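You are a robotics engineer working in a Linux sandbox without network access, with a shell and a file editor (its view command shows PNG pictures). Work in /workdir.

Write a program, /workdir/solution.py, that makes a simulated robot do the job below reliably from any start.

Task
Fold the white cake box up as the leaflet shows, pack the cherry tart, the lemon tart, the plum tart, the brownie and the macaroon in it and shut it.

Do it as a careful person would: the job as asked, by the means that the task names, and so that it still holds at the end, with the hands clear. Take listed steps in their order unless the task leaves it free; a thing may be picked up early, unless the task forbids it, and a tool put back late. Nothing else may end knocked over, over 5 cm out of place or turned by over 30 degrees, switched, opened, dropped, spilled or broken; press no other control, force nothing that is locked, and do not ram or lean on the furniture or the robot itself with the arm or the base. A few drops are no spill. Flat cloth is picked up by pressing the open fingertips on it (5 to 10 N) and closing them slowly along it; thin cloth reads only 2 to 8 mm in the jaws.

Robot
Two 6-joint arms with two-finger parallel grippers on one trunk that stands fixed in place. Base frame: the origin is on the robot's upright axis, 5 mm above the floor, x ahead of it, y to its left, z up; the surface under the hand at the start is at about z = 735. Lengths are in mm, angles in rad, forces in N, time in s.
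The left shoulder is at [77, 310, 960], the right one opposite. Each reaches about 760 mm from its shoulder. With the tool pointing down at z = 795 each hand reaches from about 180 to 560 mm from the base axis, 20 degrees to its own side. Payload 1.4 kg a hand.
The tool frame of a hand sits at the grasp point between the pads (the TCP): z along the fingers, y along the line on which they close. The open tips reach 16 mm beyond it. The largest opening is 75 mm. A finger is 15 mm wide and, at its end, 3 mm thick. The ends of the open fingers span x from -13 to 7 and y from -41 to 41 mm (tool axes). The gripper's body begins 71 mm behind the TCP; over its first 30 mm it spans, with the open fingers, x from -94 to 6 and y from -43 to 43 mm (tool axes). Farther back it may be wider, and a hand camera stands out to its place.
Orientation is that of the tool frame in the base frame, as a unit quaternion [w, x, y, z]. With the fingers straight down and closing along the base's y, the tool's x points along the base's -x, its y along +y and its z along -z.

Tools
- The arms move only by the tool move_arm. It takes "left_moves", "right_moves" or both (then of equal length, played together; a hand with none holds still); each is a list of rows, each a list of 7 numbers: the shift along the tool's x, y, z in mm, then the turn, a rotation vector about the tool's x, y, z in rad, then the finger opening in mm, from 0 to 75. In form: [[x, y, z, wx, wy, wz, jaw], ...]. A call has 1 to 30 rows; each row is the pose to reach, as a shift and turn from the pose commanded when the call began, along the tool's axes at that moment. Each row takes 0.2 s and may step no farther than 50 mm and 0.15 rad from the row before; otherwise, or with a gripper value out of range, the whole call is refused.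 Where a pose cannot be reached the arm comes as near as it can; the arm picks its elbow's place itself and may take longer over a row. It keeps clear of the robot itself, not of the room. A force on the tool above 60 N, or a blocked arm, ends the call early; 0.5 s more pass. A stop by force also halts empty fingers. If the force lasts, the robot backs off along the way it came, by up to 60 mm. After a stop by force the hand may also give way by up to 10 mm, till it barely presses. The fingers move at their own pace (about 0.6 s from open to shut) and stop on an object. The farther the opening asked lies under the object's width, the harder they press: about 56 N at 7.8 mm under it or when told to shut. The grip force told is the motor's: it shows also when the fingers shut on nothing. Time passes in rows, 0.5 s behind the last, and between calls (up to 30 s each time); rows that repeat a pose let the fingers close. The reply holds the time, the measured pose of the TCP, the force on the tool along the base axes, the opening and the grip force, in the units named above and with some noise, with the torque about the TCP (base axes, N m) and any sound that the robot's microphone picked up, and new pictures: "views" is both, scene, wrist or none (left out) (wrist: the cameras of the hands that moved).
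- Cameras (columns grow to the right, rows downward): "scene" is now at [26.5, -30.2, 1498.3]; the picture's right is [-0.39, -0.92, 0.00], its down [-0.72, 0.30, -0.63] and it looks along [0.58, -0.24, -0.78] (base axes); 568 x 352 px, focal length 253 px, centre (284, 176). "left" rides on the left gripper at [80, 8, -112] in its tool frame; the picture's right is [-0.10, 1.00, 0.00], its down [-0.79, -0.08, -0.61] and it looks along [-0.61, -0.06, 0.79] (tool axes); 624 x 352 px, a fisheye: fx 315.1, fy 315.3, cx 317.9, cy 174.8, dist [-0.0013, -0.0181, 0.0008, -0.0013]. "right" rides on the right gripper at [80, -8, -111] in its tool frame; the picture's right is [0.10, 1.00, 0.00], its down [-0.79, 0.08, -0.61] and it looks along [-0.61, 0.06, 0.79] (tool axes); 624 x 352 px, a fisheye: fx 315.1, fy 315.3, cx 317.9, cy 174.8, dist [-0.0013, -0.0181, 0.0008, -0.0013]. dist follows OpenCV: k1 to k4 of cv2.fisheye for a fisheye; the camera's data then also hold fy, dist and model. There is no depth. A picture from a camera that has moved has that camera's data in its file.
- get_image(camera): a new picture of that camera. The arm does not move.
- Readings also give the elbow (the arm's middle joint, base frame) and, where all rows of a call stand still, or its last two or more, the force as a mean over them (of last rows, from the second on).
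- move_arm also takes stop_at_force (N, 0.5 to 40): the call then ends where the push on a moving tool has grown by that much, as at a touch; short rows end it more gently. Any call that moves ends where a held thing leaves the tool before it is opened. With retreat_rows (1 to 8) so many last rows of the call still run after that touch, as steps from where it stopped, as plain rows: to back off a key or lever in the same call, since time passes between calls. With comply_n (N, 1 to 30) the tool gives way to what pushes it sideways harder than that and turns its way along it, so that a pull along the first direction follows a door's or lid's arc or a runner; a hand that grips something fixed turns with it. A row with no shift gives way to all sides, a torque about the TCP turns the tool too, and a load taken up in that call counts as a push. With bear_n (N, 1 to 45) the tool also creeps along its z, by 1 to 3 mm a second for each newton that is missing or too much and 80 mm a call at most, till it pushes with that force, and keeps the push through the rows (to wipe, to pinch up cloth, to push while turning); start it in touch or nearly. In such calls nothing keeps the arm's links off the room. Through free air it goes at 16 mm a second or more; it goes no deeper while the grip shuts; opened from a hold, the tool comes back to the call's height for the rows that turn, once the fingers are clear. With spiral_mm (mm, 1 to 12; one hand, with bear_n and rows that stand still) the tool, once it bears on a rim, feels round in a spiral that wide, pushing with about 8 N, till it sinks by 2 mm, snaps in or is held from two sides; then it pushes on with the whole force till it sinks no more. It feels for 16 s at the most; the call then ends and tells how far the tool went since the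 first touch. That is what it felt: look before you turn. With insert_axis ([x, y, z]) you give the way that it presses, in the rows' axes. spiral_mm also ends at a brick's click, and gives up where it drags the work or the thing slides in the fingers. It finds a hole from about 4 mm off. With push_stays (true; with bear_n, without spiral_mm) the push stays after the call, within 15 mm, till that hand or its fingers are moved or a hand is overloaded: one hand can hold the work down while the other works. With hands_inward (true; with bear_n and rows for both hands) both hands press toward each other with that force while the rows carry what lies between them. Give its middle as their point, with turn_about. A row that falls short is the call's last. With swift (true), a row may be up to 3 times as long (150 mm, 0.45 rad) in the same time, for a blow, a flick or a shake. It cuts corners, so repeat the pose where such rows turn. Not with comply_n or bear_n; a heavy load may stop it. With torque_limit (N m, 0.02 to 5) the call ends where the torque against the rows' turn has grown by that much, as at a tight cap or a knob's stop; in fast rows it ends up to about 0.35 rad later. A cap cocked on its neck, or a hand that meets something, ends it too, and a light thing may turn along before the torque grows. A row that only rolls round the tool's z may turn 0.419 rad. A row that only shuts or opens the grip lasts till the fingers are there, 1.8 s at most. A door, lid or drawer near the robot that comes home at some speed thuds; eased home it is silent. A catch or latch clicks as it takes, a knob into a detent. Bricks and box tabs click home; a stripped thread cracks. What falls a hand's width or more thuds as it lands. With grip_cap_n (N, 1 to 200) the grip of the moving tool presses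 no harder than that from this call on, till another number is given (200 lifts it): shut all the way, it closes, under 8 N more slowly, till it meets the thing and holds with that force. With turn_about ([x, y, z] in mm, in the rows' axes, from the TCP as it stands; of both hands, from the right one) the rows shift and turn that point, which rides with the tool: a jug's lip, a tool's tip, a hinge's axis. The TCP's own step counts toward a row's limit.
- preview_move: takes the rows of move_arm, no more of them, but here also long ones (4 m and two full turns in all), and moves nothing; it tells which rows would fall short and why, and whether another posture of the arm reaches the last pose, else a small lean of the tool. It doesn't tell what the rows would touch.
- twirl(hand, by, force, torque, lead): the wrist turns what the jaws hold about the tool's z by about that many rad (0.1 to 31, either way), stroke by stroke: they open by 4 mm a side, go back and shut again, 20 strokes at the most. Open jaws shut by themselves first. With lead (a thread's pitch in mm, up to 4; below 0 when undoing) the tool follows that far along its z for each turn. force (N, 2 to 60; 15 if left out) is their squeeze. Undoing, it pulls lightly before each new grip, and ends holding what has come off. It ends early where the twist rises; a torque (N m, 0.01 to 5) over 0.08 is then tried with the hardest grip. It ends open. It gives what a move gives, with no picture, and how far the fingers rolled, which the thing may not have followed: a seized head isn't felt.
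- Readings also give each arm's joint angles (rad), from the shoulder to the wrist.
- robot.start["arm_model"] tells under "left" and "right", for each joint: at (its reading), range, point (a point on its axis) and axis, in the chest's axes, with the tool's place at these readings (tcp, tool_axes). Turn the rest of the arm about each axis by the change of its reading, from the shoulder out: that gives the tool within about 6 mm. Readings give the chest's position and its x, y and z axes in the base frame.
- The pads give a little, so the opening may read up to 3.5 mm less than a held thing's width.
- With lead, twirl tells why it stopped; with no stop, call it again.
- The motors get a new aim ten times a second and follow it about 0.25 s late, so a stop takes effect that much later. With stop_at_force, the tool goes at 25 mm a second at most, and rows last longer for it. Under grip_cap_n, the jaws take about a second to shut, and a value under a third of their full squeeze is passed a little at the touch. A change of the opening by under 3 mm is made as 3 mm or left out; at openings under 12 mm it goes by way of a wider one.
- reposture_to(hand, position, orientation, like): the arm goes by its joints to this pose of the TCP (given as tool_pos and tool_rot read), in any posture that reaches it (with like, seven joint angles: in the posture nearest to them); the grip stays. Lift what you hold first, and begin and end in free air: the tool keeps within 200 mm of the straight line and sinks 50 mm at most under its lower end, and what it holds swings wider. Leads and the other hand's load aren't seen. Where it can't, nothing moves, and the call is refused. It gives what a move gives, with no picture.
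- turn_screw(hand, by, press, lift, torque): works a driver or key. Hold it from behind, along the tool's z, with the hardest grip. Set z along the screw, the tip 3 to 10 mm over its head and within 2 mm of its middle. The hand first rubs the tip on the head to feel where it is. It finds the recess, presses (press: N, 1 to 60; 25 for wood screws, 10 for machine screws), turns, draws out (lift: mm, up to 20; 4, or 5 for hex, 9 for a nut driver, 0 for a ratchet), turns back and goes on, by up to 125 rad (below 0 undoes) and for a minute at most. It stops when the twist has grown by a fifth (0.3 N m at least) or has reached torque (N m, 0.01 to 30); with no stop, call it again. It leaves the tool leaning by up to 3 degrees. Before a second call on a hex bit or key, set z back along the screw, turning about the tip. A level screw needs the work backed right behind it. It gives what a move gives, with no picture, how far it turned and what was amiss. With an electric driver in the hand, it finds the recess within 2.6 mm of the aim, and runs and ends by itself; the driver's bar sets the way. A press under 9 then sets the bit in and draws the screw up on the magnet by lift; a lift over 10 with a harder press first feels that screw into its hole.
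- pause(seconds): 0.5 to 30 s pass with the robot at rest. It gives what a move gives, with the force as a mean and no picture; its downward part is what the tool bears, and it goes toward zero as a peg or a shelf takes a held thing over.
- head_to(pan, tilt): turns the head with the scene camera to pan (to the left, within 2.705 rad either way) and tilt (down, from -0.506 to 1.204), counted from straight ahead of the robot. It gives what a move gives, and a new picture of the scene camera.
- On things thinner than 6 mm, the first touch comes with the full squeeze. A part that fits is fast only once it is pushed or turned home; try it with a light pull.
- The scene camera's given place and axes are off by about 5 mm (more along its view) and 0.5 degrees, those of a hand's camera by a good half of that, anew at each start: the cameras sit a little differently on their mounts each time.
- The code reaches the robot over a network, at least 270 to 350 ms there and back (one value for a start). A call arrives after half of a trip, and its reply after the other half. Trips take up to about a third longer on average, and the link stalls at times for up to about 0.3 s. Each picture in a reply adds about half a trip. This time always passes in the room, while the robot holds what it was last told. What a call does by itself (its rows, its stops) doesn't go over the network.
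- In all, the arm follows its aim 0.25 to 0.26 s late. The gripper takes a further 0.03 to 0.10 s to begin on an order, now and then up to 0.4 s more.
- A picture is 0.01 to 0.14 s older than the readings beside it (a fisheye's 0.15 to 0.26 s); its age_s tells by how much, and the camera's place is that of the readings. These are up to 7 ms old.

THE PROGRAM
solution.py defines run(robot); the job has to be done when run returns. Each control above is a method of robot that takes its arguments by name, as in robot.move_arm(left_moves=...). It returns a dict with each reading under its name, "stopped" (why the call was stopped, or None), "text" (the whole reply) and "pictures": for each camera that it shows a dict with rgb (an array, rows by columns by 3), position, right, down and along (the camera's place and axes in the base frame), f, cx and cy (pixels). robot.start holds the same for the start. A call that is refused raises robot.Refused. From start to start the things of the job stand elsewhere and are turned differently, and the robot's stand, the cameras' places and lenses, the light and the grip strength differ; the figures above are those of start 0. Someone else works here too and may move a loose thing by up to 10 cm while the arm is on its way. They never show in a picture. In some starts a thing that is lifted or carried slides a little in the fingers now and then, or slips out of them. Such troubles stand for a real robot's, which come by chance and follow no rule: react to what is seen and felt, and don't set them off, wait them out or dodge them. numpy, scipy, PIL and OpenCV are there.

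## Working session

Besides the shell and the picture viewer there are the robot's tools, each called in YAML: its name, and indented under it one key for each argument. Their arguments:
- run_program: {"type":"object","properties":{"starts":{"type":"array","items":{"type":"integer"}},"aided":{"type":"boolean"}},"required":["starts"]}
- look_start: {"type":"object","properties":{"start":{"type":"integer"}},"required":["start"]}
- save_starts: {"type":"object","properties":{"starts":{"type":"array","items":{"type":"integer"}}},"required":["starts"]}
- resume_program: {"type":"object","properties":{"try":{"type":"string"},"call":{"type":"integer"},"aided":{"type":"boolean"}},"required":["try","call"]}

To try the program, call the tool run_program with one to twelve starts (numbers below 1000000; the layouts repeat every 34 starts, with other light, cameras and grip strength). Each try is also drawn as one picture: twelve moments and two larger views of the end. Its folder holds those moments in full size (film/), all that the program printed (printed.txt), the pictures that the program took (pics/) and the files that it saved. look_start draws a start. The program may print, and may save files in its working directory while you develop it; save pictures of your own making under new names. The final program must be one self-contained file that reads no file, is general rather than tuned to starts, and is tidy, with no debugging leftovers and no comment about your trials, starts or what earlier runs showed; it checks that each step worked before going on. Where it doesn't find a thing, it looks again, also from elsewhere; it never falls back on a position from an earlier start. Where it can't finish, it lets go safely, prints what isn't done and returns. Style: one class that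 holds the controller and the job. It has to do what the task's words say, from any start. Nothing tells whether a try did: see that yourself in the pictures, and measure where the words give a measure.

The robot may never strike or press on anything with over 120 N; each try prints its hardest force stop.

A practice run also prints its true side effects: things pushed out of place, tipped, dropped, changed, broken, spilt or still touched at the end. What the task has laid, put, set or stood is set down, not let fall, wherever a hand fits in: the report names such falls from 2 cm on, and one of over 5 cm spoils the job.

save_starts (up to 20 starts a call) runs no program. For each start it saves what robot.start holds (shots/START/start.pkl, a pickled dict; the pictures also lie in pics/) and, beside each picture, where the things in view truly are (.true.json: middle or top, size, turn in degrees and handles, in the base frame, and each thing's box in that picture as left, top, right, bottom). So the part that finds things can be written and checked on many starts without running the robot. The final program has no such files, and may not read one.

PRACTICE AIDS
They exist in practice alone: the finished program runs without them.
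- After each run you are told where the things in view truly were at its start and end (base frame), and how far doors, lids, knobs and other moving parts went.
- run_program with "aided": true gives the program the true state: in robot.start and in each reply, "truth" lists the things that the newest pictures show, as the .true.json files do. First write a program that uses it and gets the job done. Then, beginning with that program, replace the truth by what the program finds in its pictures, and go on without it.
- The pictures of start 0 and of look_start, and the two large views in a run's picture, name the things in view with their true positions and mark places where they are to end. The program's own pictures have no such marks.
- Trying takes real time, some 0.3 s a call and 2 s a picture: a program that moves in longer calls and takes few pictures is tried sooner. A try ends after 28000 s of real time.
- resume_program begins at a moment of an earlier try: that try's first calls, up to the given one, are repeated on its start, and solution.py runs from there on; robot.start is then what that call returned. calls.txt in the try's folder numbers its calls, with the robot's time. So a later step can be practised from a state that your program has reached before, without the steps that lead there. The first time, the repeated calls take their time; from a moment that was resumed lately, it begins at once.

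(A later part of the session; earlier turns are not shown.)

```bash
cd /workdir && python3 - <<'E'
s=open('dev/exp.py').read()
s=s[:s.index("def shut(s)")]+'''def shut(s):
    sync(s); h='right'; go=partial(goh,s,h); gl=partial(goh,s,'left')
    if FAKE(s): s.loosen(back=(35,1),lid=(0,1))
    F=s.crease('front',0)
    tip=lambda sz,force=(0,0),lean=45: tipway(F,1,8,0,sz,lean,0,force)
    def g(tag,*w,**k): gl(tag,*w,**k); where(s,'left',F,'   ')
    r=s.travel('left',tip((-25,60)).pose,0,hold=2,views='wrist'); sync(s,r); F=s.crease('front',0)
    g('post',tip((-12,24)),tip((-2,24)),grip=200)
    B=s.crease('back',0); b,l=s.angle('back'),s.angle('lid')
    up=lambda p,lean=60,force=(0,0): tipway(B,-1,12,-1,(-p[0],p[1]),lean,75,force)
    low=lambda p,lean=60,force=(0,0): tipway(B,-1,12,1,(-p[0],p[1]),lean,75,force)
    go('touch',up(190*E(b-8)))
    go('arc',*[up(r*E(a)) for r,a in np.linspace((190,b-8),(170,62),6)],*[up(r*E(a)) for r,a in np.linspace((170,62),(80,90),6)])
    go('over',low((18,8),force=(1.5,0)),low((2,5),force=(2,-1.5)),low((2,2),force=(2,-4))._replace(speed=30),low((2,2),force=(2,-18))); where(s,h,B,'back')
    g('seat',tip((3,24),(2.5,0)))
    g('look',tip((-10,26)),tip((-30,70)),tip((-20,125))); sync(s,s.reading); print('ready',s.ncall)
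    if FAKE(s): s.loosen(back=(90,1),lid=(60,1))
    F=s.crease('front',0); phi=180-s.angle('back')-s.angle('lid'); f=s.angle('flap')
    def L(phi,f,r=20,off=0): return np.array([173+41*np.cos(np.radians(s.angle('back'))),42.5])+163*D(phi)+r*D(phi-f)+(1.5+off)*D(phi-f+90)
    g('touch',tip(L(phi,f,off=12)),tip(L(phi,f)))
    g('bend',tip(L(20,85),(2,-1.2)),tip((15,66),(3,-1.2)))
    g('down',tip((15,45),(3,-1.5)))
    go('roll',*[low((2,2),a,(2,-18)) for a in (55,50,45,41)])
    g('leave',tip((4,50)),tip((-5,60)),tip((0,90)))
    g('home',tip((30,90)),tip((30,45)),tip((30,43),(0,-4)))
    g('off',tip((30,46)),tip((-20,110)),hold=5)
    go('off',low((2,2),41),low((30,80),45),low((90,130),45),hold=10)
    s.call('pause',seconds=20); go('end',low((90,130),45))
def exp(s):
    Dev.quiet=True; shut(s)
'''
open('dev/exp.py','w').write(s)
E
dev/mk.sh dev/exp.py runs/046_start5 201 && python3 dev/fake.py 5 | cut -c1-100 | tail -30
```

```text
203 post off [-0. -0. -0.] F [-0.6  0.7 -0.5] back=36 lid=-0 flap=57 wingL=87 wingR=86 bearL=91 bear
203    : out [-2.6 24.6] in [-2.6 24.6] w 0.0 g 0.0 F [ 0.6  0.7 -0.5]
204 touch off [-0. -0. -0.] F [ 2.4 -1.7  1.3] back=36 lid=-0 flap=57 wingL=87 wingR=86 bearL=91 bea
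205 arc off [-0. -0. -0.] F [ 2.4 -1.7  1.3] back=36 lid=-0 flap=57 wingL=87 wingR=86 bearL=91 bearR
206 over off [ 26.6  20.5 -65.4] F [ 2.4 -1.7  1.3] back=36 lid=-0 flap=57 wingL=87 wingR=86 bearL=9
206 back: out [-33.1 -60.4] in [18.7 -6.8] w 75.0 g 0.1 F [2.4 1.7 1.3]  box[419, -73, 751] y180 t0
207 seat off [-0.4  9.   5.9] F [-0.6  0.7 -0.5] back=36 lid=-0 flap=57 wingL=87 wingR=86 bearL=91 b
207    : out [11.7 30.8] in [11.7 30.8] w 0.0 g 0.0 F [ 0.6  0.7 -0.5]
208 look off [0.2 0.2 0.2] F [-0.6  0.7 -0.5] back=36 lid=-0 flap=57 wingL=87 wingR=86 bearL=91 bear
208    : out [-20.3 125.8] in [-20.3 125.8] w 0.0 g 0.0 F [ 0.6  0.7 -0.5]
ready 208
209 touch off [-0. -0. -0.] F [-0.6  0.7 -0.5] back=36 lid=-0 flap=57 wingL=87 wingR=86 bearL=91 bea
209    : out [ 12.8 116.9] in [ 12.8 116.9] w 0.0 g 0.0 F [ 0.6  0.7 -0.5]
210 bend off [2.7 8.2 1.1] F [-0.6  0.7 -0.5] back=36 lid=-0 flap=57 wingL=87 wingR=86 bearL=91 bear
210    : out [22.8 67.8] in [22.8 67.8] w 0.0 g 0.0 F [ 0.6  0.7 -0.5]
211 down off [ 3.9  7.6 -0.2] F [-0.6  0.7 -0.5] back=36 lid=-0 flap=57 wingL=87 wingR=86 bearL=91 b
211    : out [22.2 45.5] in [22.2 45.5] w 0.0 g 0.0 F [ 0.6  0.7 -0.5]
212 roll off [ 47.5  22.2 -55.2] F [ 2.4 -1.7  1.3] back=36 lid=-0 flap=57 wingL=87 wingR=86 bearL=9
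213 leave off [0.2 0.2 0.2] F [-0.6  0.7 -0.5] back=36 lid=-0 flap=57 wingL=87 wingR=86 bearL=91 bea
213    : out [-0.4 90.8] in [-0.4 90.8] w 0.0 g 0.0 F [ 0.6  0.7 -0.5]
214 home off [  6.2  -9.3 -19.6] F [-0.6  0.7 -0.5] back=36 lid=-0 flap=57 wingL=87 wingR=86 bearL=9
214    : out [19.4 23.2] in [19.4 23.2] w 0.0 g 0.0 F [ 0.6  0.7 -0.5]
215 off off [-0. -0. -0.] F [-0.6  0.7 -0.5] back=36 lid=-0 flap=57 wingL=87 wingR=86 bearL=91 bearR
215    : out [-20.6 110.6] in [-20.6 110.6] w 0.0 g 0.0 F [ 0.6  0.7 -0.5]
216 off off [ 0.1 -0.  -0.7] F [ 2.4 -1.7  1.3] back=36 lid=-0 flap=57 wingL=87 wingR=86 bearL=91 be
218 end off [ 0.1 -0.  -0.7] F [ 2.4 -1.7  1.3] back=36 lid=-0 flap=57 wingL=87 wingR=86 bearL=91 be
== start 5 time 794
```

resume_program:
  try: "046_start5"
  call: 201
  aided: true

```text
start 5: the program ran to its end; ended at 821 s after 17 calls; force stops 0; side effects: none; picture: runs/048_start5/film.png
truly, at the start (base frame, mm): white cake box middle [427.0, -176.0, 751.0], turned -161.0 degrees; cherry tart middle [368.0, 200.0, 773.0], turned 180.0 degrees; white cake box inside top [427.0, -177.0, 753.0], turned -161.0 degrees; lemon tart middle [448.0, 199.0, 773.0], turned -143.0 degrees; plum tart middle [528.0, 198.0, 773.0], turned -106.0 degrees; brownie middle [403.0, 125.0, 774.0], turned -172.0 degrees; macaroon middle [493.0, 124.0, 774.0], turned 180.0 degrees; white cake box right front ear middle [281.0, -111.0, 751.0], turned to 0.0 degrees (shut 90.0, open 0.0); white cake box wall top middle [384.0, -52.0, 751.0], turned to -0.0 degrees (shut 90.0, open 0.0); white cake box inner wall middle [376.0, -30.0, 751.0], turned to 0.0 degrees (shut 90.0, open 0.0); white cake box front wall middle [392.0, -74.0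, 751.0], turned to -0.0 degrees (shut 90.0, open 0.0); white cake box right side middle [316.0, -214.0, 751.0], turned to 0.0 degrees (shut 90.0, open 0.0); white cake box right back ear middle [351.0, -315.0, 751.0], turned to 0.0 degrees (shut 90.0, open 0.0); white cake box left front ear middle [502.0, -35.0, 751.0], turned to 0.0 degrees (shut 90.0, open 0.0); white cake box back wall middle [462.0, -277.0, 751.0], turned to -0.0 degrees (shut 90.0, open 0.0); white cake box left side middle [537.0, -138.0, 751.0], turned to 0.0 degrees (shut 90.0, open 0.0)
truly, at the end (base frame, mm): white cake box middle [419.0, -63.0, 751.0], turned -179.0 degrees; cherry tart middle [451.0, -97.0, 764.0], turned 161.0 degrees; white cake box inside top [419.0, -65.0, 753.0], turned -179.0 degrees; lemon tart middle [385.0, -99.0, 764.0], turned -160.0 degrees; plum tart middle [473.0, -35.0, 764.0], turned -125.0 degrees; brownie middle [417.0, -38.0, 765.0], turned 161.0 degrees; macaroon middle [365.0, -41.0, 765.0], turned 161.0 degrees; white cake box wall top middle [417.0, 21.0, 793.0], turned to 83.5 degrees (shut 90.0, open 0.0); white cake box lid middle [421.0, -155.0, 863.0], turned to 51.1 degrees (shut 90.0, open 0.0); white cake box front wall middle [417.0, 24.0, 772.0], turned to 89.3 degrees (shut 90.0, open 0.0); white cake box inner wall middle [417.0, 17.0, 773.0], turned to 95.4 degrees (shut 90.0, open 0.0); white cake box lid flap middle [420.0, -122.0, 951.0], turned to 44.6 degrees (shut 90.0, open 0.0); white cake box right front ear middle [346.0, 19.0, 772.0], turned to 89.5 degrees (shut 90.0, open 0.0); white cake box right lid wing middle [328.0, -141.0, 862.0], turned to 87.1 degrees (shut 90.0, open 0.0); white cake box left lid wing middle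 [513.0, -137.0, 862.0], turned to 86.7 degrees (shut 90.0, open 0.0); cooling board middle [448.0, 162.0, 756.0], turned -90.0 degrees
truly, parts that move: white cake box right front ear turns from 90 (shut) to 0 (open) degrees: 0 at the start, 0 to 89.5 on the way, 89.5 at the end; white cake box wall top turns from 90 (shut) to 0 (open) degrees: -0 at the start, -0 to 83.5 on the way, 83.5 at the end; white cake box inner wall turns from 90 (shut) to 0 (open) degrees: 0 at the start, 0 to 95.5 on the way, 95.4 at the end; white cake box front wall turns from 90 (shut) to 0 (open) degrees: -0 at the start, -0 to 90.6 on the way, 89.3 at the end; white cake box right side turns from 90 (shut) to 0 (open) degrees: 0 at the start, 0 to 89.1 on the way, 89.1 at the end; white cake box right back ear turns from 90 (shut) to 0 (open) degrees: 0 at the start, 0 to 94.6 on the way, 90 at the end; white cake box left front ear turns from 90 (shut) to 0 (open) degrees: 0 at the start, 0 to 0 on the way, 0 at the end; white cake box back wall turns from 90 (shut) to 0 (open) degrees: -0 at the start, -0 to 90.8 on the way, 89.6 at the end
gL=87 wingR=86 bearL=91 bearR=92 box[419, -71, 751] y180 t0
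206 over off [-1.7  3.3 -2.8] F [ 1.   2.9 21.3] back=91 lid=46 flap=57 wingL=87 wingR=86 bearL=94 bearR=95 box[423, -66, 751] y-179 t0
206 back: out [-6.8  0.2] in [31.4 63.9] w 74.3 g 0.0 F [ 1.  -2.9 21.3] front=89 top=84 inner=96 back=91 lid=46 flap=57 bearR=95 wingR=86 bearL=94 box[423, -66, 751] y-179 t0
207 seat off [-1.4 -5.8  0.3] F [ 3.6 -5.3  1.5] back=91 lid=48 flap=57 wingL=87 wingR=86 bearL=94 bearR=95 box[424, -67, 751] y-179 t0
207    : out [-3.4 24.8] in [-3.4 24.8] w 0.0 g 5.5 F [-3.6 -5.3  1.5]
208 look off [-0.   0.1 -2. ] F [-0.7 -0.8 -0.9] back=91 lid=47 flap=57 wingL=87 wingR=86 bearL=94 bearR=95 box[424, -67, 751] y-179 t0
208    : out [-20.4 123.6] in [-20.4 123.6] w 0.0 g 5.3 F [ 0.7 -0.8 -0.9]
   fit [164.3 200.3] box [423.9 -66.7 749.2] -179.0
ready 208
209 touch off [-1.4  0.5  1.8] F [1.1 0.1 0.3] back=91 lid=47 flap=57 wingL=87 wingR=86 bearL=94 bearR=95 box[424, -67, 751] y-179 t0
209    : out [ 31.  149.8] in [ 31.  149.8] w 0.0 g 5.3 F [-1.1  0.1  0.3]
210 bend off [2.4 5.  2.2] F [ 0.4 -1.7  2. ] back=87 lid=76 flap=74 wingL=87 wingR=87 bearL=94 bearR=92 box[424, -77, 751] y-178 t0
210    : out [19.6 68.9] in [19.6 68.9] w 0.0 g 5.0 F [-0.4 -1.7  2. ]
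211 down off [2.  3.9 3.6] F [ 0.4 -1.7  3.4] back=86 lid=83 flap=76 wingL=87 wingR=87 bearL=94 bearR=89 box[425, -77, 751] y-178 t0
211    : out [18.5 49.3] in [18.5 49.3] w 0.0 g 5.7 F [-0.4 -1.7  3.4]
212 roll off [-1.1  3.3 -0.9] F [-2.5  7.6 15.7] back=89 lid=79 flap=81 wingL=87 wingR=87 bearL=94 bearR=90 box[425, -77, 751] y-178 t0
213 leave off [-0.1 -0.5 -2.6] F [-0.4  0.2 -1. ] back=90 lid=82 flap=57 wingL=87 wingR=87 bearL=94 bearR=90 box[424, -76, 751] y-178 t0
213    : out [-1.1 87.9] in [-1.1 87.9] w 0.0 g 5.2 F [ 0.4  0.2 -1. ]
214 home off [-0.7 -0.1  3. ] F [ 2.6 -0.7  7.9] back=91 lid=87 flap=27 wingL=87 wingR=87 bearL=94 bearR=90 box[424, -76, 751] y-178 t0
214    : out [29.3 46.5] in [29.3 46.5] w 0.0 g 5.1 F [-2.6 -0.7  7.9]
215 off off [ 1.1 -1.1 -1.6] F [-0.3 -0.8 -0.2] back=90 lid=82 flap=44 wingL=87 wingR=87 bearL=94 bearR=90 box[423, -73, 751] y-177 t0
215    : out [-21.7 108.9] in [-21.7 108.9] w 0.0 g 5.2 F [ 0.3 -0.8 -0.2]
216 off off [ 1.8 -0.3 -1. ] F [-0.3 -0.1 -1.2] back=53 lid=51 flap=45 wingL=87 wingR=87 bearL=94 bearR=90 box[419, -63, 751] y-179 t0
218 end off [-0.4 -1.   0.2] F [ 3.6 -0.4 -0.9] back=53 lid=51 flap=45 wingL=87 wingR=87 bearL=94 bearR=90 box[419, -63, 751] y-179 t0
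```

```bash
cd /workdir && cp dev/exp.py dev/exp_shut.py && cat > dev/exp.py <<'E'
def exp(s):
    Dev.quiet=True; h='right'; go=partial(goh,s,h); gl=partial(goh,s,'left')
    old=s.x.copy(); s.x[[0,1,5]]=419,-73,np.pi; B=s.crease('back',0); s.x=old
    sync(s); F=s.crease('front',0)
    tip=lambda sz,force=(0,0),lean=45: tipway(F,1,8,0,sz,lean,0,force)
    def g(tag,*w,**k): gl(tag,*w,**k); where(s,'left',F,'   ')
    low=lambda p,lean=60,force=(0,0): tipway(B,-1,12,1,(-p[0],p[1]),lean,75,force)
    g('bend',tip((15,66),(3,-1.2)))
    g('down',tip((15,45),(3,-1.5)))
    go('roll',*[low((2,2),a,(2,-18)) for a in (55,50,45,41)])
    g('leave',tip((4,50)),tip((-5,60)),tip((0,90)))
    g('home',tip((30,90)),tip((30,45)),tip((30,43),(0,-4)))
    g('off',tip((30,46)),tip((-20,110)),hold=5)
    go('off',low((2,2),41),low((30,80),45),low((90,130),45),hold=10)
    s.call('pause',seconds=20); go('end',low((90,130),45))
E
dev/mk.sh dev/exp.py runs/048_start5 210 && python3 dev/fake.py 5 | cut -c1-100 | tail -4
```

```text
216    : out [-20.6 110.5] in [-20.6 110.5] w 0.0 g 5.0 F [-0.4 -1.7  2. ]
217 off off [ 0.1 -0.  -0.7] F [ 0.2  3.3 19.9] back=87 lid=76 flap=74 wingL=87 wingR=87 bearL=94 be
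219 end off [ 0.1 -0.  -0.7] F [ 0.2  3.3 19.9] back=87 lid=76 flap=74 wingL=87 wingR=87 bearL=94 be
== start 5 time 799
```

resume_program:
  try: "048_start5"
  call: 210
  aided: true

```text
start 5: the program ran to its end; ended at 823 s after 9 calls; force stops 0; side effects: none; picture: runs/049_start5/film.png
truly, at the start (base frame, mm): white cake box middle [427.0, -176.0, 751.0], turned -161.0 degrees; cherry tart middle [368.0, 200.0, 773.0], turned 180.0 degrees; white cake box inside top [427.0, -177.0, 753.0], turned -161.0 degrees; lemon tart middle [448.0, 199.0, 773.0], turned -143.0 degrees; plum tart middle [528.0, 198.0, 773.0], turned -106.0 degrees; brownie middle [403.0, 125.0, 774.0], turned -172.0 degrees; macaroon middle [493.0, 124.0, 774.0], turned 180.0 degrees; white cake box right front ear middle [281.0, -111.0, 751.0], turned to 0.0 degrees (shut 90.0, open 0.0); white cake box wall top middle [384.0, -52.0, 751.0], turned to -0.0 degrees (shut 90.0, open 0.0); white cake box inner wall middle [376.0, -30.0, 751.0], turned to 0.0 degrees (shut 90.0, open 0.0); white cake box front wall middle [392.0, -74.0, 751.0], turned to -0.0 degrees (shut 90.0, open 0.0); white cake box right side middle [316.0, -214.0, 751.0], turned to 0.0 degrees (shut 90.0, open 0.0); white cake box right back ear middle [351.0, -315.0, 751.0], turned to 0.0 degrees (shut 90.0, open 0.0); white cake box left front ear middle [502.0, -35.0, 751.0], turned to 0.0 degrees (shut 90.0, open 0.0); white cake box back wall middle [462.0, -277.0, 751.0], turned to -0.0 degrees (shut 90.0, open 0.0); white cake box left side middle [537.0, -138.0, 751.0], turned to 0.0 degrees (shut 90.0, open 0.0)
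truly, at the end (base frame, mm): white cake box inside top [423.0, -76.0, 753.0], turned -178.0 degrees; white cake box wall top middle [420.0, 10.0, 793.0], turned to 83.9 degrees (shut 90.0, open 0.0); white cake box front wall middle [420.0, 13.0, 772.0], turned to 89.3 degrees (shut 90.0, open 0.0); white cake box inner wall middle [420.0, 6.0, 773.0], turned to 95.4 degrees (shut 90.0, open 0.0); white cake box lid flap middle [420.0, 1.0, 770.0], turned to 84.0 degrees (shut 90.0, open 0.0); white cake box right front ear middle [349.0, 7.0, 772.0], turned to 89.5 degrees (shut 90.0, open 0.0); white cake box lid middle [423.0, -81.0, 789.0], turned to 95.2 degrees (shut 90.0, open 0.0); white cake box back wall middle [426.0, -162.0, 772.0], turned to 87.1 degrees (shut 90.0, open 0.0); cooling board middle [448.0, 162.0, 756.0], turned -90.0 degrees; white cake box right back ear middle [353.0, -160.0, 772.0], turned to 89.5 degrees (shut 90.0, open 0.0); white cake box right side middle [326.0, -78.0, 772.0], turned to 89.5 degrees (shut 90.0, open 0.0); white cake box right lid wing middle [330.0, -83.0, 773.0], turned to 87.3 degrees (shut 90.0, open 0.0); white cake box left side middle [519.0, -70.0, 772.0], turned to 89.5 degrees (shut 90.0, open 0.0); box leaflet middle [795.0, -166.0, 883.0], turned -76.0 degrees
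truly, parts that move: white cake box right front ear turns from 90 (shut) to 0 (open) degrees: 0 at the start, 0 to 89.5 on the way, 89.5 at the end; white cake box wall top turns from 90 (shut) to 0 (open) degrees: -0 at the start, -0 to 83.9 on the way, 83.9 at the end; white cake box inner wall turns from 90 (shut) to 0 (open) degrees: 0 at the start, 0 to 95.5 on the way, 95.4 at the end; white cake box front wall turns from 90 (shut) to 0 (open) degrees: -0 at the start, -0 to 90.6 on the way, 89.3 at the end; white cake box right side turns from 90 (shut) to 0 (open) degrees: 0 at the start, 0 to 89.5 on the way, 89.5 at the end; white cake box right back ear turns from 90 (shut) to 0 (open) degrees: 0 at the start, 0 to 94.6 on the way, 89.5 at the end; white cake box left front ear turns from 90 (shut) to 0 (open) degrees: 0 at the start, 0 to 0 on the way, 0 at the end; white cake box back wall turns from 90 (shut) to 0 (open) degrees: -0 at the start, -0 to 90.8 on the way, 87.1 at the end
211 bend off [1.1 1.6 1.3] F [ 2.5 -3.8  2. ] back=85 lid=77 flap=88 wingL=87 wingR=87 bearL=94 bearR=89 box[424, -77, 751] y-178 t0
211    : out [16.1 68. ] in [16.1 68. ] w 0.0 g 4.9 F [-2.5 -3.8  2. ]
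212 down off [ 1.4 -0.4 -1.2] F [ 2.  -2.6  1.6] back=86 lid=84 flap=92 wingL=87 wingR=87 bearL=94 bearR=89 box[424, -77, 751] y-178 t0
212    : out [14.  44.3] in [14.  44.3] w 0.0 g 5.7 F [-2.  -2.6  1.6]
213 roll off [-0.9  2.8 -2.2] F [-0.8  3.2 18.2] back=88 lid=85 flap=92 wingL=87 wingR=87 bearL=94 bearR=89 box[424, -77, 751] y-178 t0
214 leave off [ 1.2  0.4 -2.7] F [ 0.5  0.3 -1.6] back=88 lid=85 flap=91 wingL=87 wingR=87 bearL=94 bearR=89 box[424, -76, 751] y-178 t0
214    : out [-0.2 87.8] in [-0.2 87.8] w 0.0 g 4.8 F [-0.5  0.3 -1.6]
215 home off [ 2.7 -4.9 -9.2] F [0.6 1.6 3. ] back=87 lid=95 flap=84 wingL=87 wingR=87 bearL=94 bearR=90 box[423, -74, 751] y-178 t0
215    : out [24.2 34. ] in [24.2 34. ] w 0.0 g 5.7 F [-0.6  1.6  3. ]
216 off off [ 2.1 -0.7 -3.4] F [ 0.4  0.6 -1. ] back=87 lid=95 flap=84 wingL=87 wingR=87 bearL=94 bearR=90 box[423, -74, 751] y-178 t0
216    : out [-21.3 107.1] in [-21.3 107.1] w 0.0 g 5.2 F [-0.4  0.6 -1. ]
217 off off [-0.4 -0.2 -0.8] F [-3.4  0.5 -0.3] back=87 lid=95 flap=84 wingL=87 wingR=87 bearL=94 bearR=90 box[423, -74, 751] y-178 t0
219 end off [ 0.7 -0.5 -0.5] F [ 1.3 -1.  -0.7] back=87 lid=95 flap=84 wingL=87 wingR=87 bearL=94 bearR=90 box[423, -74, 751] y-178 t0
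```

View /workdir/runs/049_start5/film.png

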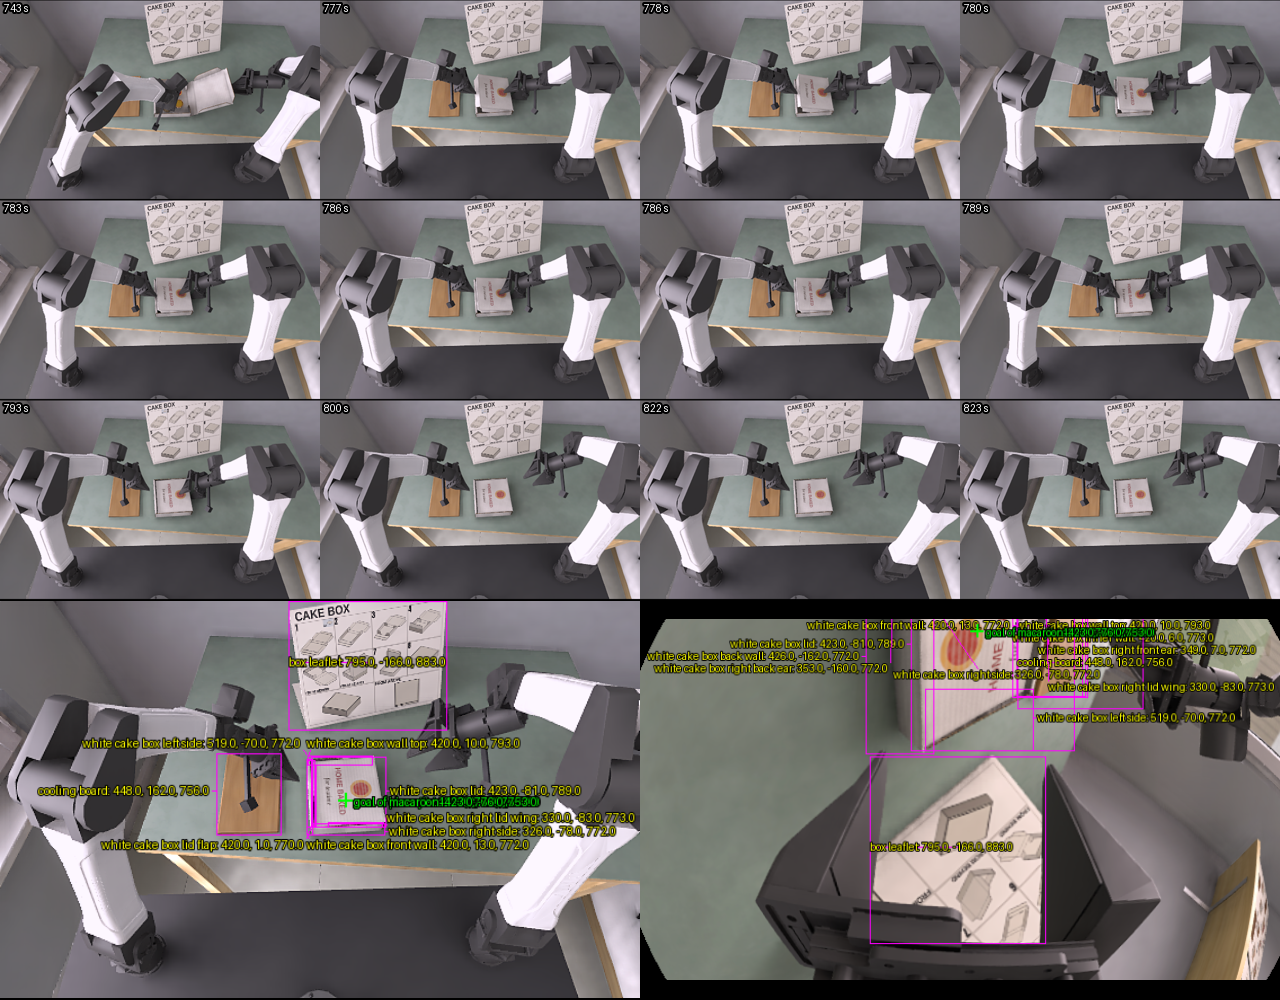

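```bash
cd /workdir && rm -f /tmp/*.png; cp dev/exp.py dev/exp_tuck.py; python3 - <<'E'
import numpy as np,cv2
from PIL import Image
ims=[]
for n in range(34):
    im=np.array(Image.open(f'shots/{n}/pics/000_scene.png').convert('RGB')); im=cv2.resize(im,(330,205),interpolation=cv2.INTER_AREA); cv2.putText(im,str(n),(3,16),0,.6,(255,255,0),2); ims.append(im)
ims+=[ims[0]*0]*2
Image.fromarray(np.vstack([np.hstack(ims[i:i+6]) for i in range(0,36,6)])).save('/tmp/a.png')
E
cat dev/ortho.py; python3 - <<'E'
import json
T=json.load(open('/workdir/shots/5/pics/000_scene.true.json'))
for t in T['things']:
    if 'white cake box ' not in t['name'] or 'lid flap' in t['name']: print(t)
import collections
c=collections.Counter()
for n in range(34):
    for t in json.load(open(f'/workdir/shots/{n}/pics/000_scene.true.json'))['things']:
        if 'white cake box ' not in t['name']: c[t['name']]+=1
print(c)
E
```

```text
import sys,pickle,json; sys.path.insert(0,'/workdir'); sys.path.insert(0,'/workdir/dev')
import numpy as np, cv2, solution as S
from fake import Fake
ims=[]
for n in map(int,sys.argv[1:]):
    s=S.Dev(Fake(n)); s.truth_init(); z=s.x[2]; k=4.
    X,Y=np.meshgrid(np.arange(1050,50,-k),np.arange(650,-800,-k),indexing='ij'); P=np.stack([X,Y,X*0+z],-1)
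    im=np.zeros(X.shape+(3,),np.uint8)
    for c in ('left','right','scene'):
        pic=s.robot.start['pictures'][c]; L=S.apply(S.inverse(s.camera(c,pic)),P); uv=S.project(pic,L)
        ok=(S.unit(L)[...,2]>.45)&(uv[...,0]>0)&(uv[...,1]>0)&(uv[...,0]<pic['rgb'].shape[1])&(uv[...,1]<351)&(S.sample(s.hidden(c,pic),uv)==0)
        im[ok]=S.sample(pic['rgb'],uv)[ok]
    px=lambda p:(int((650-p[1])/k),int((1050-p[0])/k))
    for name in S.NAMES: cv2.polylines(im,[np.array([px(p) for p in S.apply(s.box(),np.c_[S.PANELS[name][3],np.zeros(len(S.PANELS[name][3]))])])],True,(255,0,255))
    for y,c in ((300,(255,255,0)),(-300,(0,255,255))): cv2.circle(im,px((60,y)),int(500/k),c)
    cv2.putText(im,str(n),(3,15),0,.6,(255,255,0),2); ims.append(im)
while len(ims)%4: ims.append(im*0)
cv2.imwrite('/tmp/o.png',np.vstack([np.hstack(ims[i:i+4]) for i in range(0,len(ims),4)])[...,::-1])
{'name': 'white cake box', 'centre': [427.0, -176.0, 751.0], 'size': [193.0, 173.0, 3.0], 'yaw': -161.0, 'tilt': 0, 'foot_top_z': [750.0, 753.0], 'box': [305, 152, 381, 211]}
{'name': 'cherry tart', 'centre': [368.0, 200.0, 773.0], 'size': [46.0, 46.0, 22.0], 'yaw': 180.0, 'tilt': 0, 'foot_top_z': [762.0, 783.0], 'box': [197, 181, 214, 198]}
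{'name': 'lemon tart', 'centre': [448.0, 199.0, 773.0], 'size': [46.0, 46.0, 22.0], 'yaw': -143.0, 'tilt': 0, 'foot_top_z': [762.0, 783.0], 'box': [200, 157, 217, 173]}
{'name': 'plum tart', 'centre': [528.0, 198.0, 773.0], 'size': [46.0, 46.0, 22.0], 'yaw': -106.0, 'tilt': 0, 'foot_top_z': [762.0, 783.0], 'box': [204, 134, 220, 150]}
{'name': 'brownie', 'centre': [403.0, 125.0, 774.0], 'size': [40.0, 40.0, 24.0], 'yaw': -172.0, 'tilt': 0, 'foot_top_z': [762.0, 786.0], 'box': [226, 170, 242, 187]}
{'name': 'macaroon', 'centre': [493.0, 124.0, 774.0], 'size': [42.0, 42.0, 25.0], 'yaw': 180.0, 'tilt': 0, 'foot_top_z': [762.0, 787.0], 'box': [229, 145, 244, 159]}
Counter({'white cake box': 34, 'cherry tart': 34, 'lemon tart': 34, 'plum tart': 34, 'brownie': 34, 'macaroon': 34, 'cooling board': 21})
```

View /tmp/a.png

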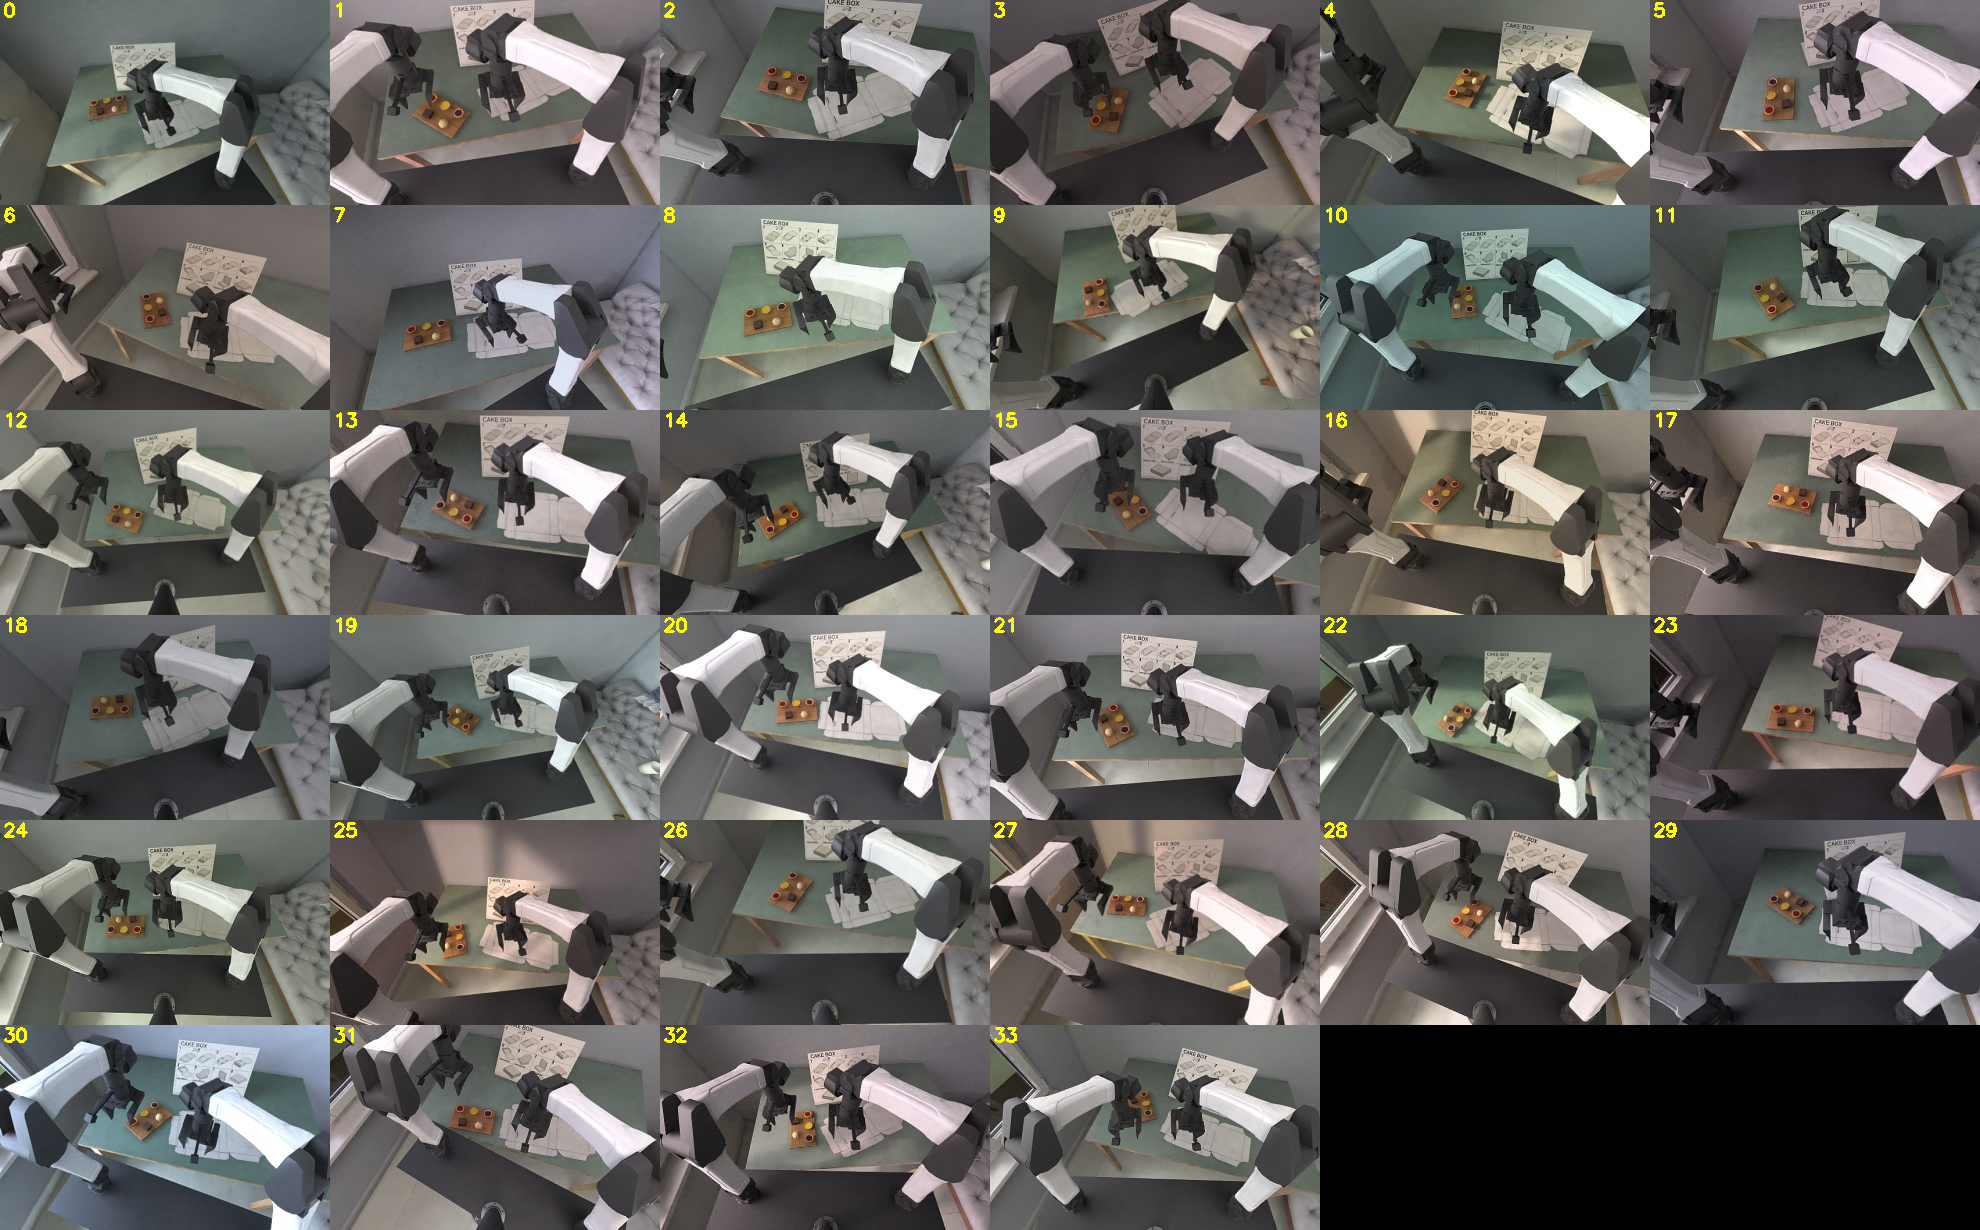

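```bash
cd /workdir && python3 - <<'E'
import pickle,numpy as np
for n in range(34):
    s=pickle.load(open(f'shots/{n}/start.pkl','rb')); p=s['pictures']['scene']
    print(n,round(p['f']),p.get('model'),p['rgb'].shape[:2],np.round(p['position']),s['head pan, tilt'],np.round(s['left_tool_pos']),np.round(s['right_tool_pos']),round(s['pictures']['left']['f'])) if n%3==0 else 0
E
cat > dev/exp.py <<'E'
def park(s):
    ways={}
    for h in HANDS:
        a,b=s.joints(h),s.solve(h,PARK[h]); ways[h]=[Way(s.forward(h,q+s.x[OFFSETS[h]])[0],75.) for q in np.linspace(a,b,12)]
    s.move(**ways,speed=250)
def exp(s):
    Dev.quiet=True; s.truth_init(); park(s)
    r=s.call('head_to',pan=-.15,tilt=1.0)
    for h in ('right','left'):
        calib(s,h)
        if h=='right': s.travel(h,PARK[h])
    for name,d in (('lemon tart',260),('brownie',170),('macaroon',170)):
        try: s.travel('left',s.vantage('left',np.array(s.truth[name]['centre']),d),66,hold=2,views='wrist')
        except Trouble as e: print(e)
E
dev/mk.sh && python3 dev/fake.py 0 7 9 16 28 31| cut -c1-150 | tail -30
```

```text
0 253 None (352, 568) [  26.  -30. 1498.] [-0.396, 0.887] [274. 445. 985.] [ 305. -129.  993.] 315
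3 270 None (352, 568) [  15.  -21. 1483.] [-0.332, 1.105] [319.  93. 948.] [ 288. -168. 1002.] 315
6 270 None (352, 568) [  28.   21. 1496.] [0.272, 0.923] [278. 573. 960.] [267. -55. 958.] 315
9 231 None (352, 568) [  11.  -24. 1481.] [-0.394, 1.136] [262. 465. 962.] [ 302. -136.  965.] 315
12 212 None (352, 568) [  19.   -4. 1483.] [-0.058, 1.098] [340. 300. 984.] [268. -52. 993.] 315
15 273 None (352, 568) [  18.    2. 1482.] [0.038, 1.115] [300. 145. 995.] [ 306. -131.  964.] 315
18 255 None (352, 568) [  16.  -17. 1483.] [-0.262, 1.103] [306. 549. 957.] [ 266.  -63. 1008.] 315
21 280 None (352, 568) [  26.   -5. 1491.] [-0.075, 0.988] [359. 235. 946.] [321. -93. 946.] 315
24 216 None (352, 568) [1.900e+01 1.000e+00 1.483e+03] [0.021, 1.096] [319. 233. 965.] [272.  -8. 965.] 315
27 250 None (352, 568) [  22.   18. 1489.] [0.264, 1.011] [ 296.  356. 1012.] [273.   5. 966.] 315
30 273 None (352, 568) [  19.   24. 1488.] [0.354, 1.028] [ 269.  290. 1015.] [272.  14. 953.] 315
33 252 None (352, 568) [  24.    2. 1488.] [0.035, 1.028] [309. 123. 954.] [ 310. -117.  954.] 315
== start 0 time 42
== start 7 time 43
== start 9 time 42
== start 16 time 44
== start 28 time 41
== start 31 time 46
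```

run_program:
  starts: [34,35,36,37,38,39,40,41,42,43,44,45]
  aided: true

```text
start 34: the program ran to its end; ended at 46 s after 11 calls; force stops 0; side effects: none; picture: runs/050_start34/film.png
truly, at the start (base frame, mm): white cake box middle [455.0, -252.0, 736.0], turned 179.0 degrees; cherry tart middle [754.0, 150.0, 758.0], turned 83.0 degrees; white cake box inside top [455.0, -254.0, 738.0], turned 179.0 degrees; lemon tart middle [743.0, 71.0, 758.0], turned 120.0 degrees; plum tart middle [731.0, -8.0, 758.0], turned 157.0 degrees; brownie middle [675.0, 125.0, 759.0], turned 91.0 degrees; macaroon middle [663.0, 36.0, 759.0], turned 83.0 degrees; white cake box right side middle [338.0, -250.0, 736.0], turned to 0.0 degrees (shut 90.0, open 0.0); white cake box right front ear middle [340.0, -141.0, 736.0], turned to 0.0 degrees (shut 90.0, open 0.0); white cake box front wall middle [457.0, -145.0, 736.0], turned to -0.0 degrees (shut 90.0, open 0.0); white cake box wall top middle [458.0, -121.0, 736.0], turned to -0.0 degrees (shut 90.0, open 0.0); white cake box inner wall middle [458.0, -98.0, 736.0], turned to 0.0 degrees (shut 90.0, open 0.0); white cake box right back ear middle [336.0, -356.0, 736.0], turned to 0.0 degrees (shut 90.0, open 0.0); white cake box back wall middle [453.0, -359.0, 736.0], turned to -0.0 degrees (shut 90.0, open 0.0); white cake box left side middle [572.0, -255.0, 736.0], turned to 0.0 degrees (shut 90.0, open 0.0); white cake box left front ear middle [574.0, -146.0, 736.0], turned to 0.0 degrees (shut 90.0, open 0.0)
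truly, at the end (base frame, mm): white cake box middle [455.0, -252.0, 736.0], turned 179.0 degrees; cherry tart middle [754.0, 150.0, 758.0], turned 83.0 degrees; white cake box inside top [455.0, -254.0, 738.0], turned 179.0 degrees; lemon tart middle [743.0, 71.0, 758.0], turned 120.0 degrees; plum tart middle [731.0, -8.0, 758.0], turned 157.0 degrees; brownie middle [675.0, 125.0, 759.0], turned 91.0 degrees; macaroon middle [663.0, 36.0, 759.0], turned 83.0 degrees; cooling board middle [706.0, 76.0, 741.0], turned 173.0 degrees; white cake box left front ear middle [574.0, -146.0, 736.0], turned to 0.0 degrees (shut 90.0, open 0.0); white cake box inner wall middle [458.0, -98.0, 736.0], turned to 0.0 degrees (shut 90.0, open 0.0); white cake box wall top middle [458.0, -121.0, 736.0], turned to -0.0 degrees (shut 90.0, open 0.0); white cake box right lid wing middle [343.0, -462.0, 736.0], turned to 0.0 degrees (shut 90.0, open 0.0); white cake box front wall middle [457.0, -145.0, 736.0], turned to -0.0 degrees (shut 90.0, open 0.0); white cake box right back ear middle [336.0, -356.0, 736.0], turned to 0.0 degrees (shut 90.0, open 0.0); white cake box left side middle [572.0, -255.0, 736.0], turned to 0.0 degrees (shut 90.0, open 0.0); white cake box lid middle [451.0, -461.0, 736.0], turned to 0.0 degrees (shut 90.0, open 0.0)
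truly, parts that move: white cake box right side turns from 90 (shut) to 0 (open) degrees: 0 at the start, 0 to 0 on the way, 0 at the end; white cake box right front ear turns from 90 (shut) to 0 (open) degrees: 0 at the start, 0 to 0 on the way, 0 at the end; white cake box front wall turns from 90 (shut) to 0 (open) degrees: -0 at the start, -0 to -0 on the way, -0 at the end; white cake box wall top turns from 90 (shut) to 0 (open) degrees: -0 at the start, -0 to -0 on the way, -0 at the end; white cake box inner wall turns from 90 (shut) to 0 (open) degrees: 0 at the start, 0 to 0 on the way, 0 at the end; white cake box right back ear turns from 90 (shut) to 0 (open) degrees: 0 at the start, 0 to 0 on the way, 0 at the end; white cake box back wall turns from 90 (shut) to 0 (open) degrees: -0 at the start, -0 to -0 on the way, -0 at the end; white cake box left side turns from 90 (shut) to 0 (open) degrees: 0 at the start, 0 to 0 on the way, 0 at the end
tips True [1.9 0.9 1.5]
tips True [ 0.4  3.6 -0. ]

start 35: the program ran to its end; ended at 45 s after 11 calls; force stops 0; side effects: none; picture: runs/050_start35/film.png
truly, at the start (base frame, mm): white cake box middle [507.0, -183.0, 744.0], turned -161.0 degrees; cherry tart middle [500.0, 230.0, 765.0], turned 52.0 degrees; white cake box inside top [508.0, -185.0, 745.0], turned -161.0 degrees; lemon tart middle [450.0, 168.0, 765.0], turned 89.0 degrees; plum tart middle [400.0, 106.0, 765.0], turned 126.0 degrees; brownie middle [420.0, 249.0, 766.0], turned 60.0 degrees; macaroon middle [363.0, 179.0, 767.0], turned 52.0 degrees; white cake box right front ear middle [361.0, -117.0, 744.0], turned to 0.0 degrees (shut 90.0, open 0.0); white cake box right side middle [396.0, -220.0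, 744.0], turned to 0.0 degrees (shut 90.0, open 0.0); white cake box wall top middle [465.0, -59.0, 744.0], turned to -0.0 degrees (shut 90.0, open 0.0); white cake box inner wall middle [458.0, -37.0, 744.0], turned to 0.0 degrees (shut 90.0, open 0.0); white cake box front wall middle [473.0, -82.0, 744.0], turned to -0.0 degrees (shut 90.0, open 0.0); cooling board middle [421.0, 191.0, 748.0], turned 142.0 degrees; white cake box right back ear middle [430.0, -321.0, 744.0], turned to 0.0 degrees (shut 90.0, open 0.0); white cake box left front ear middle [583.0, -43.0, 744.0], turned to 0.0 degrees (shut 90.0, open 0.0); white cake box back wall middle [541.0, -285.0, 744.0], turned to -0.0 degrees (shut 90.0, open 0.0)
truly, at the end (base frame, mm): white cake box middle [507.0, -183.0, 744.0], turned -161.0 degrees; cherry tart middle [500.0, 230.0, 765.0], turned 52.0 degrees; white cake box inside top [508.0, -185.0, 745.0], turned -161.0 degrees; lemon tart middle [450.0, 168.0, 765.0], turned 89.0 degrees; plum tart middle [400.0, 106.0, 765.0], turned 126.0 degrees; brownie middle [420.0, 249.0, 766.0], turned 60.0 degrees; macaroon middle [363.0, 179.0, 767.0], turned 52.0 degrees; cooling board middle [421.0, 191.0, 748.0], turned 142.0 degrees; white cake box inner wall middle [458.0, -37.0, 744.0], turned to 0.0 degrees (shut 90.0, open 0.0); white cake box wall top middle [465.0, -59.0, 744.0], turned to -0.0 degrees (shut 90.0, open 0.0); white cake box front wall middle [473.0, -82.0, 744.0], turned to -0.0 degrees (shut 90.0, open 0.0); white cake box right front ear middle [361.0, -117.0, 744.0], turned to 0.0 degrees (shut 90.0, open 0.0); white cake box left front ear middle [583.0, -43.0, 744.0], turned to 0.0 degrees (shut 90.0, open 0.0);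 white cake box right lid wing middle [472.0, -418.0, 744.0], turned to 0.0 degrees (shut 90.0, open 0.0); white cake box right back ear middle [430.0, -321.0, 744.0], turned to 0.0 degrees (shut 90.0, open 0.0); white cake box right side middle [396.0, -220.0, 744.0], turned to 0.0 degrees (shut 90.0, open 0.0)
truly, parts that move: white cake box right front ear turns from 90 (shut) to 0 (open) degrees: 0 at the start, 0 to 0 on the way, 0 at the end; white cake box right side turns from 90 (shut) to 0 (open) degrees: 0 at the start, 0 to 0 on the way, 0 at the end; white cake box wall top turns from 90 (shut) to 0 (open) degrees: -0 at the start, -0 to -0 on the way, -0 at the end; white cake box inner wall turns from 90 (shut) to 0 (open) degrees: 0 at the start, 0 to 0 on the way, 0 at the end; white cake box front wall turns from 90 (shut) to 0 (open) degrees: -0 at the start, -0 to -0 on the way, -0 at the end; white cake box right back ear turns from 90 (shut) to 0 (open) degrees: 0 at the start, 0 to 0 on the way, 0 at the end; white cake box left front ear turns from 90 (shut) to 0 (open) degrees: 0 at the start, 0 to 0 on the way, 0 at the end; white cake box back wall turns from 90 (shut) to 0 (open) degrees: -0 at the start, -0 to -0 on the way, -0 at the end
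tips True [-5.7 -1.   5.9]
tips True [1.3 3.2 0.9]

start 36: the program ran to its end; ended at 42 s after 10 calls; force stops 0; side effects: none; picture: runs/050_start36/film.png
truly, at the start (base frame, mm): white cake box middle [365.0, -83.0, 747.0], turned -158.0 degrees; cherry tart middle [521.0, 304.0, 768.0], turned 77.0 degrees; white cake box inside top [366.0, -84.0, 748.0], turned -158.0 degrees; lemon tart middle [503.0, 226.0, 768.0], turned 114.0 degrees; plum tart middle [484.0, 148.0, 768.0], turned 151.0 degrees; brownie middle [440.0, 286.0, 769.0], turned 85.0 degrees; macaroon middle [419.0, 199.0, 770.0], turned 77.0 degrees; white cake box right side middle [257.0, -127.0, 747.0], turned to 0.0 degrees (shut 90.0, open 0.0); white cake box right front ear middle [216.0, -26.0, 747.0], turned to 0.0 degrees (shut 90.0, open 0.0); white cake box front wall middle [325.0, 17.0, 747.0], turned to -0.0 degrees (shut 90.0, open 0.0); white cake box wall top middle [316.0, 39.0, 747.0], turned to -0.0 degrees (shut 90.0, open 0.0); white cake box inner wall middle [307.0, 60.0, 747.0], turned to 0.0 degrees (shut 90.0, open 0.0); white cake box right back ear middle [297.0, -225.0, 747.0], turned to 0.0 degrees (shut 90.0, open 0.0); white cake box back wall middle [406.0, -182.0, 747.0], turned to -0.0 degrees (shut 90.0, open 0.0); white cake box left side middle [474.0, -39.0, 747.0], turned to 0.0 degrees (shut 90.0, open 0.0); white cake box left front ear middle [433.0, 62.0, 747.0], turned to 0.0 degrees (shut 90.0, open 0.0)
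truly, at the end (base frame, mm): white cake box middle [365.0, -83.0, 747.0], turned -158.0 degrees; cherry tart middle [521.0, 304.0, 768.0], turned 77.0 degrees; white cake box inside top [366.0, -84.0, 748.0], turned -158.0 degrees; lemon tart middle [503.0, 226.0, 768.0], turned 114.0 degrees; plum tart middle [484.0, 148.0, 768.0], turned 151.0 degrees; brownie middle [440.0, 286.0, 769.0], turned 85.0 degrees; macaroon middle [419.0, 199.0, 770.0], turned 77.0 degrees; cooling board middle [466.0, 234.0, 751.0], turned 167.0 degrees; white cake box left front ear middle [433.0, 62.0, 747.0], turned to 0.0 degrees (shut 90.0, open 0.0); white cake box inner wall middle [307.0, 60.0, 747.0], turned to 0.0 degrees (shut 90.0, open 0.0); white cake box wall top middle [316.0, 39.0, 747.0], turned to -0.0 degrees (shut 90.0, open 0.0); white cake box front wall middle [325.0, 17.0, 747.0], turned to -0.0 degrees (shut 90.0, open 0.0); white cake box left side middle [474.0, -39.0, 747.0], turned to 0.0 degrees (shut 90.0, open 0.0); white cake box right lid wing middle [345.0, -320.0, 747.0], turned to 0.0 degrees (shut 90.0, open 0.0); white cake box right front ear middle [216.0, -26.0, 747.0], turned to 0.0 degrees (shut 90.0, open 0.0); white cake box left back ear middle [514.0, -138.0, 747.0], turned to 0.0 degrees (shut 90.0, open 0.0)
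truly, parts that move: white cake box right side turns from 90 (shut) to 0 (open) degrees: 0 at the start, 0 to 0 on the way, 0 at the end; white cake box right front ear turns from 90 (shut) to 0 (open) degrees: 0 at the start, 0 to 0 on the way, 0 at the end; white cake box front wall turns from 90 (shut) to 0 (open) degrees: -0 at the start, -0 to -0 on the way, -0 at the end; white cake box wall top turns from 90 (shut) to 0 (open) degrees: -0 at the start, -0 to -0 on the way, -0 at the end; white cake box inner wall turns from 90 (shut) to 0 (open) degrees: 0 at the start, 0 to 0 on the way, 0 at the end; white cake box right back ear turns from 90 (shut) to 0 (open) degrees: 0 at the start, 0 to 0 on the way, 0 at the end; white cake box back wall turns from 90 (shut) to 0 (open) degrees: -0 at the start, -0 to -0 on the way, -0 at the end; white cake box left side turns from 90 (shut) to 0 (open) degrees: 0 at the start, 0 to 0 on the way, 0 at the end
tips True [-0.5 -0.1  0.1]
tips True [-1.2  4.7 -0.6]

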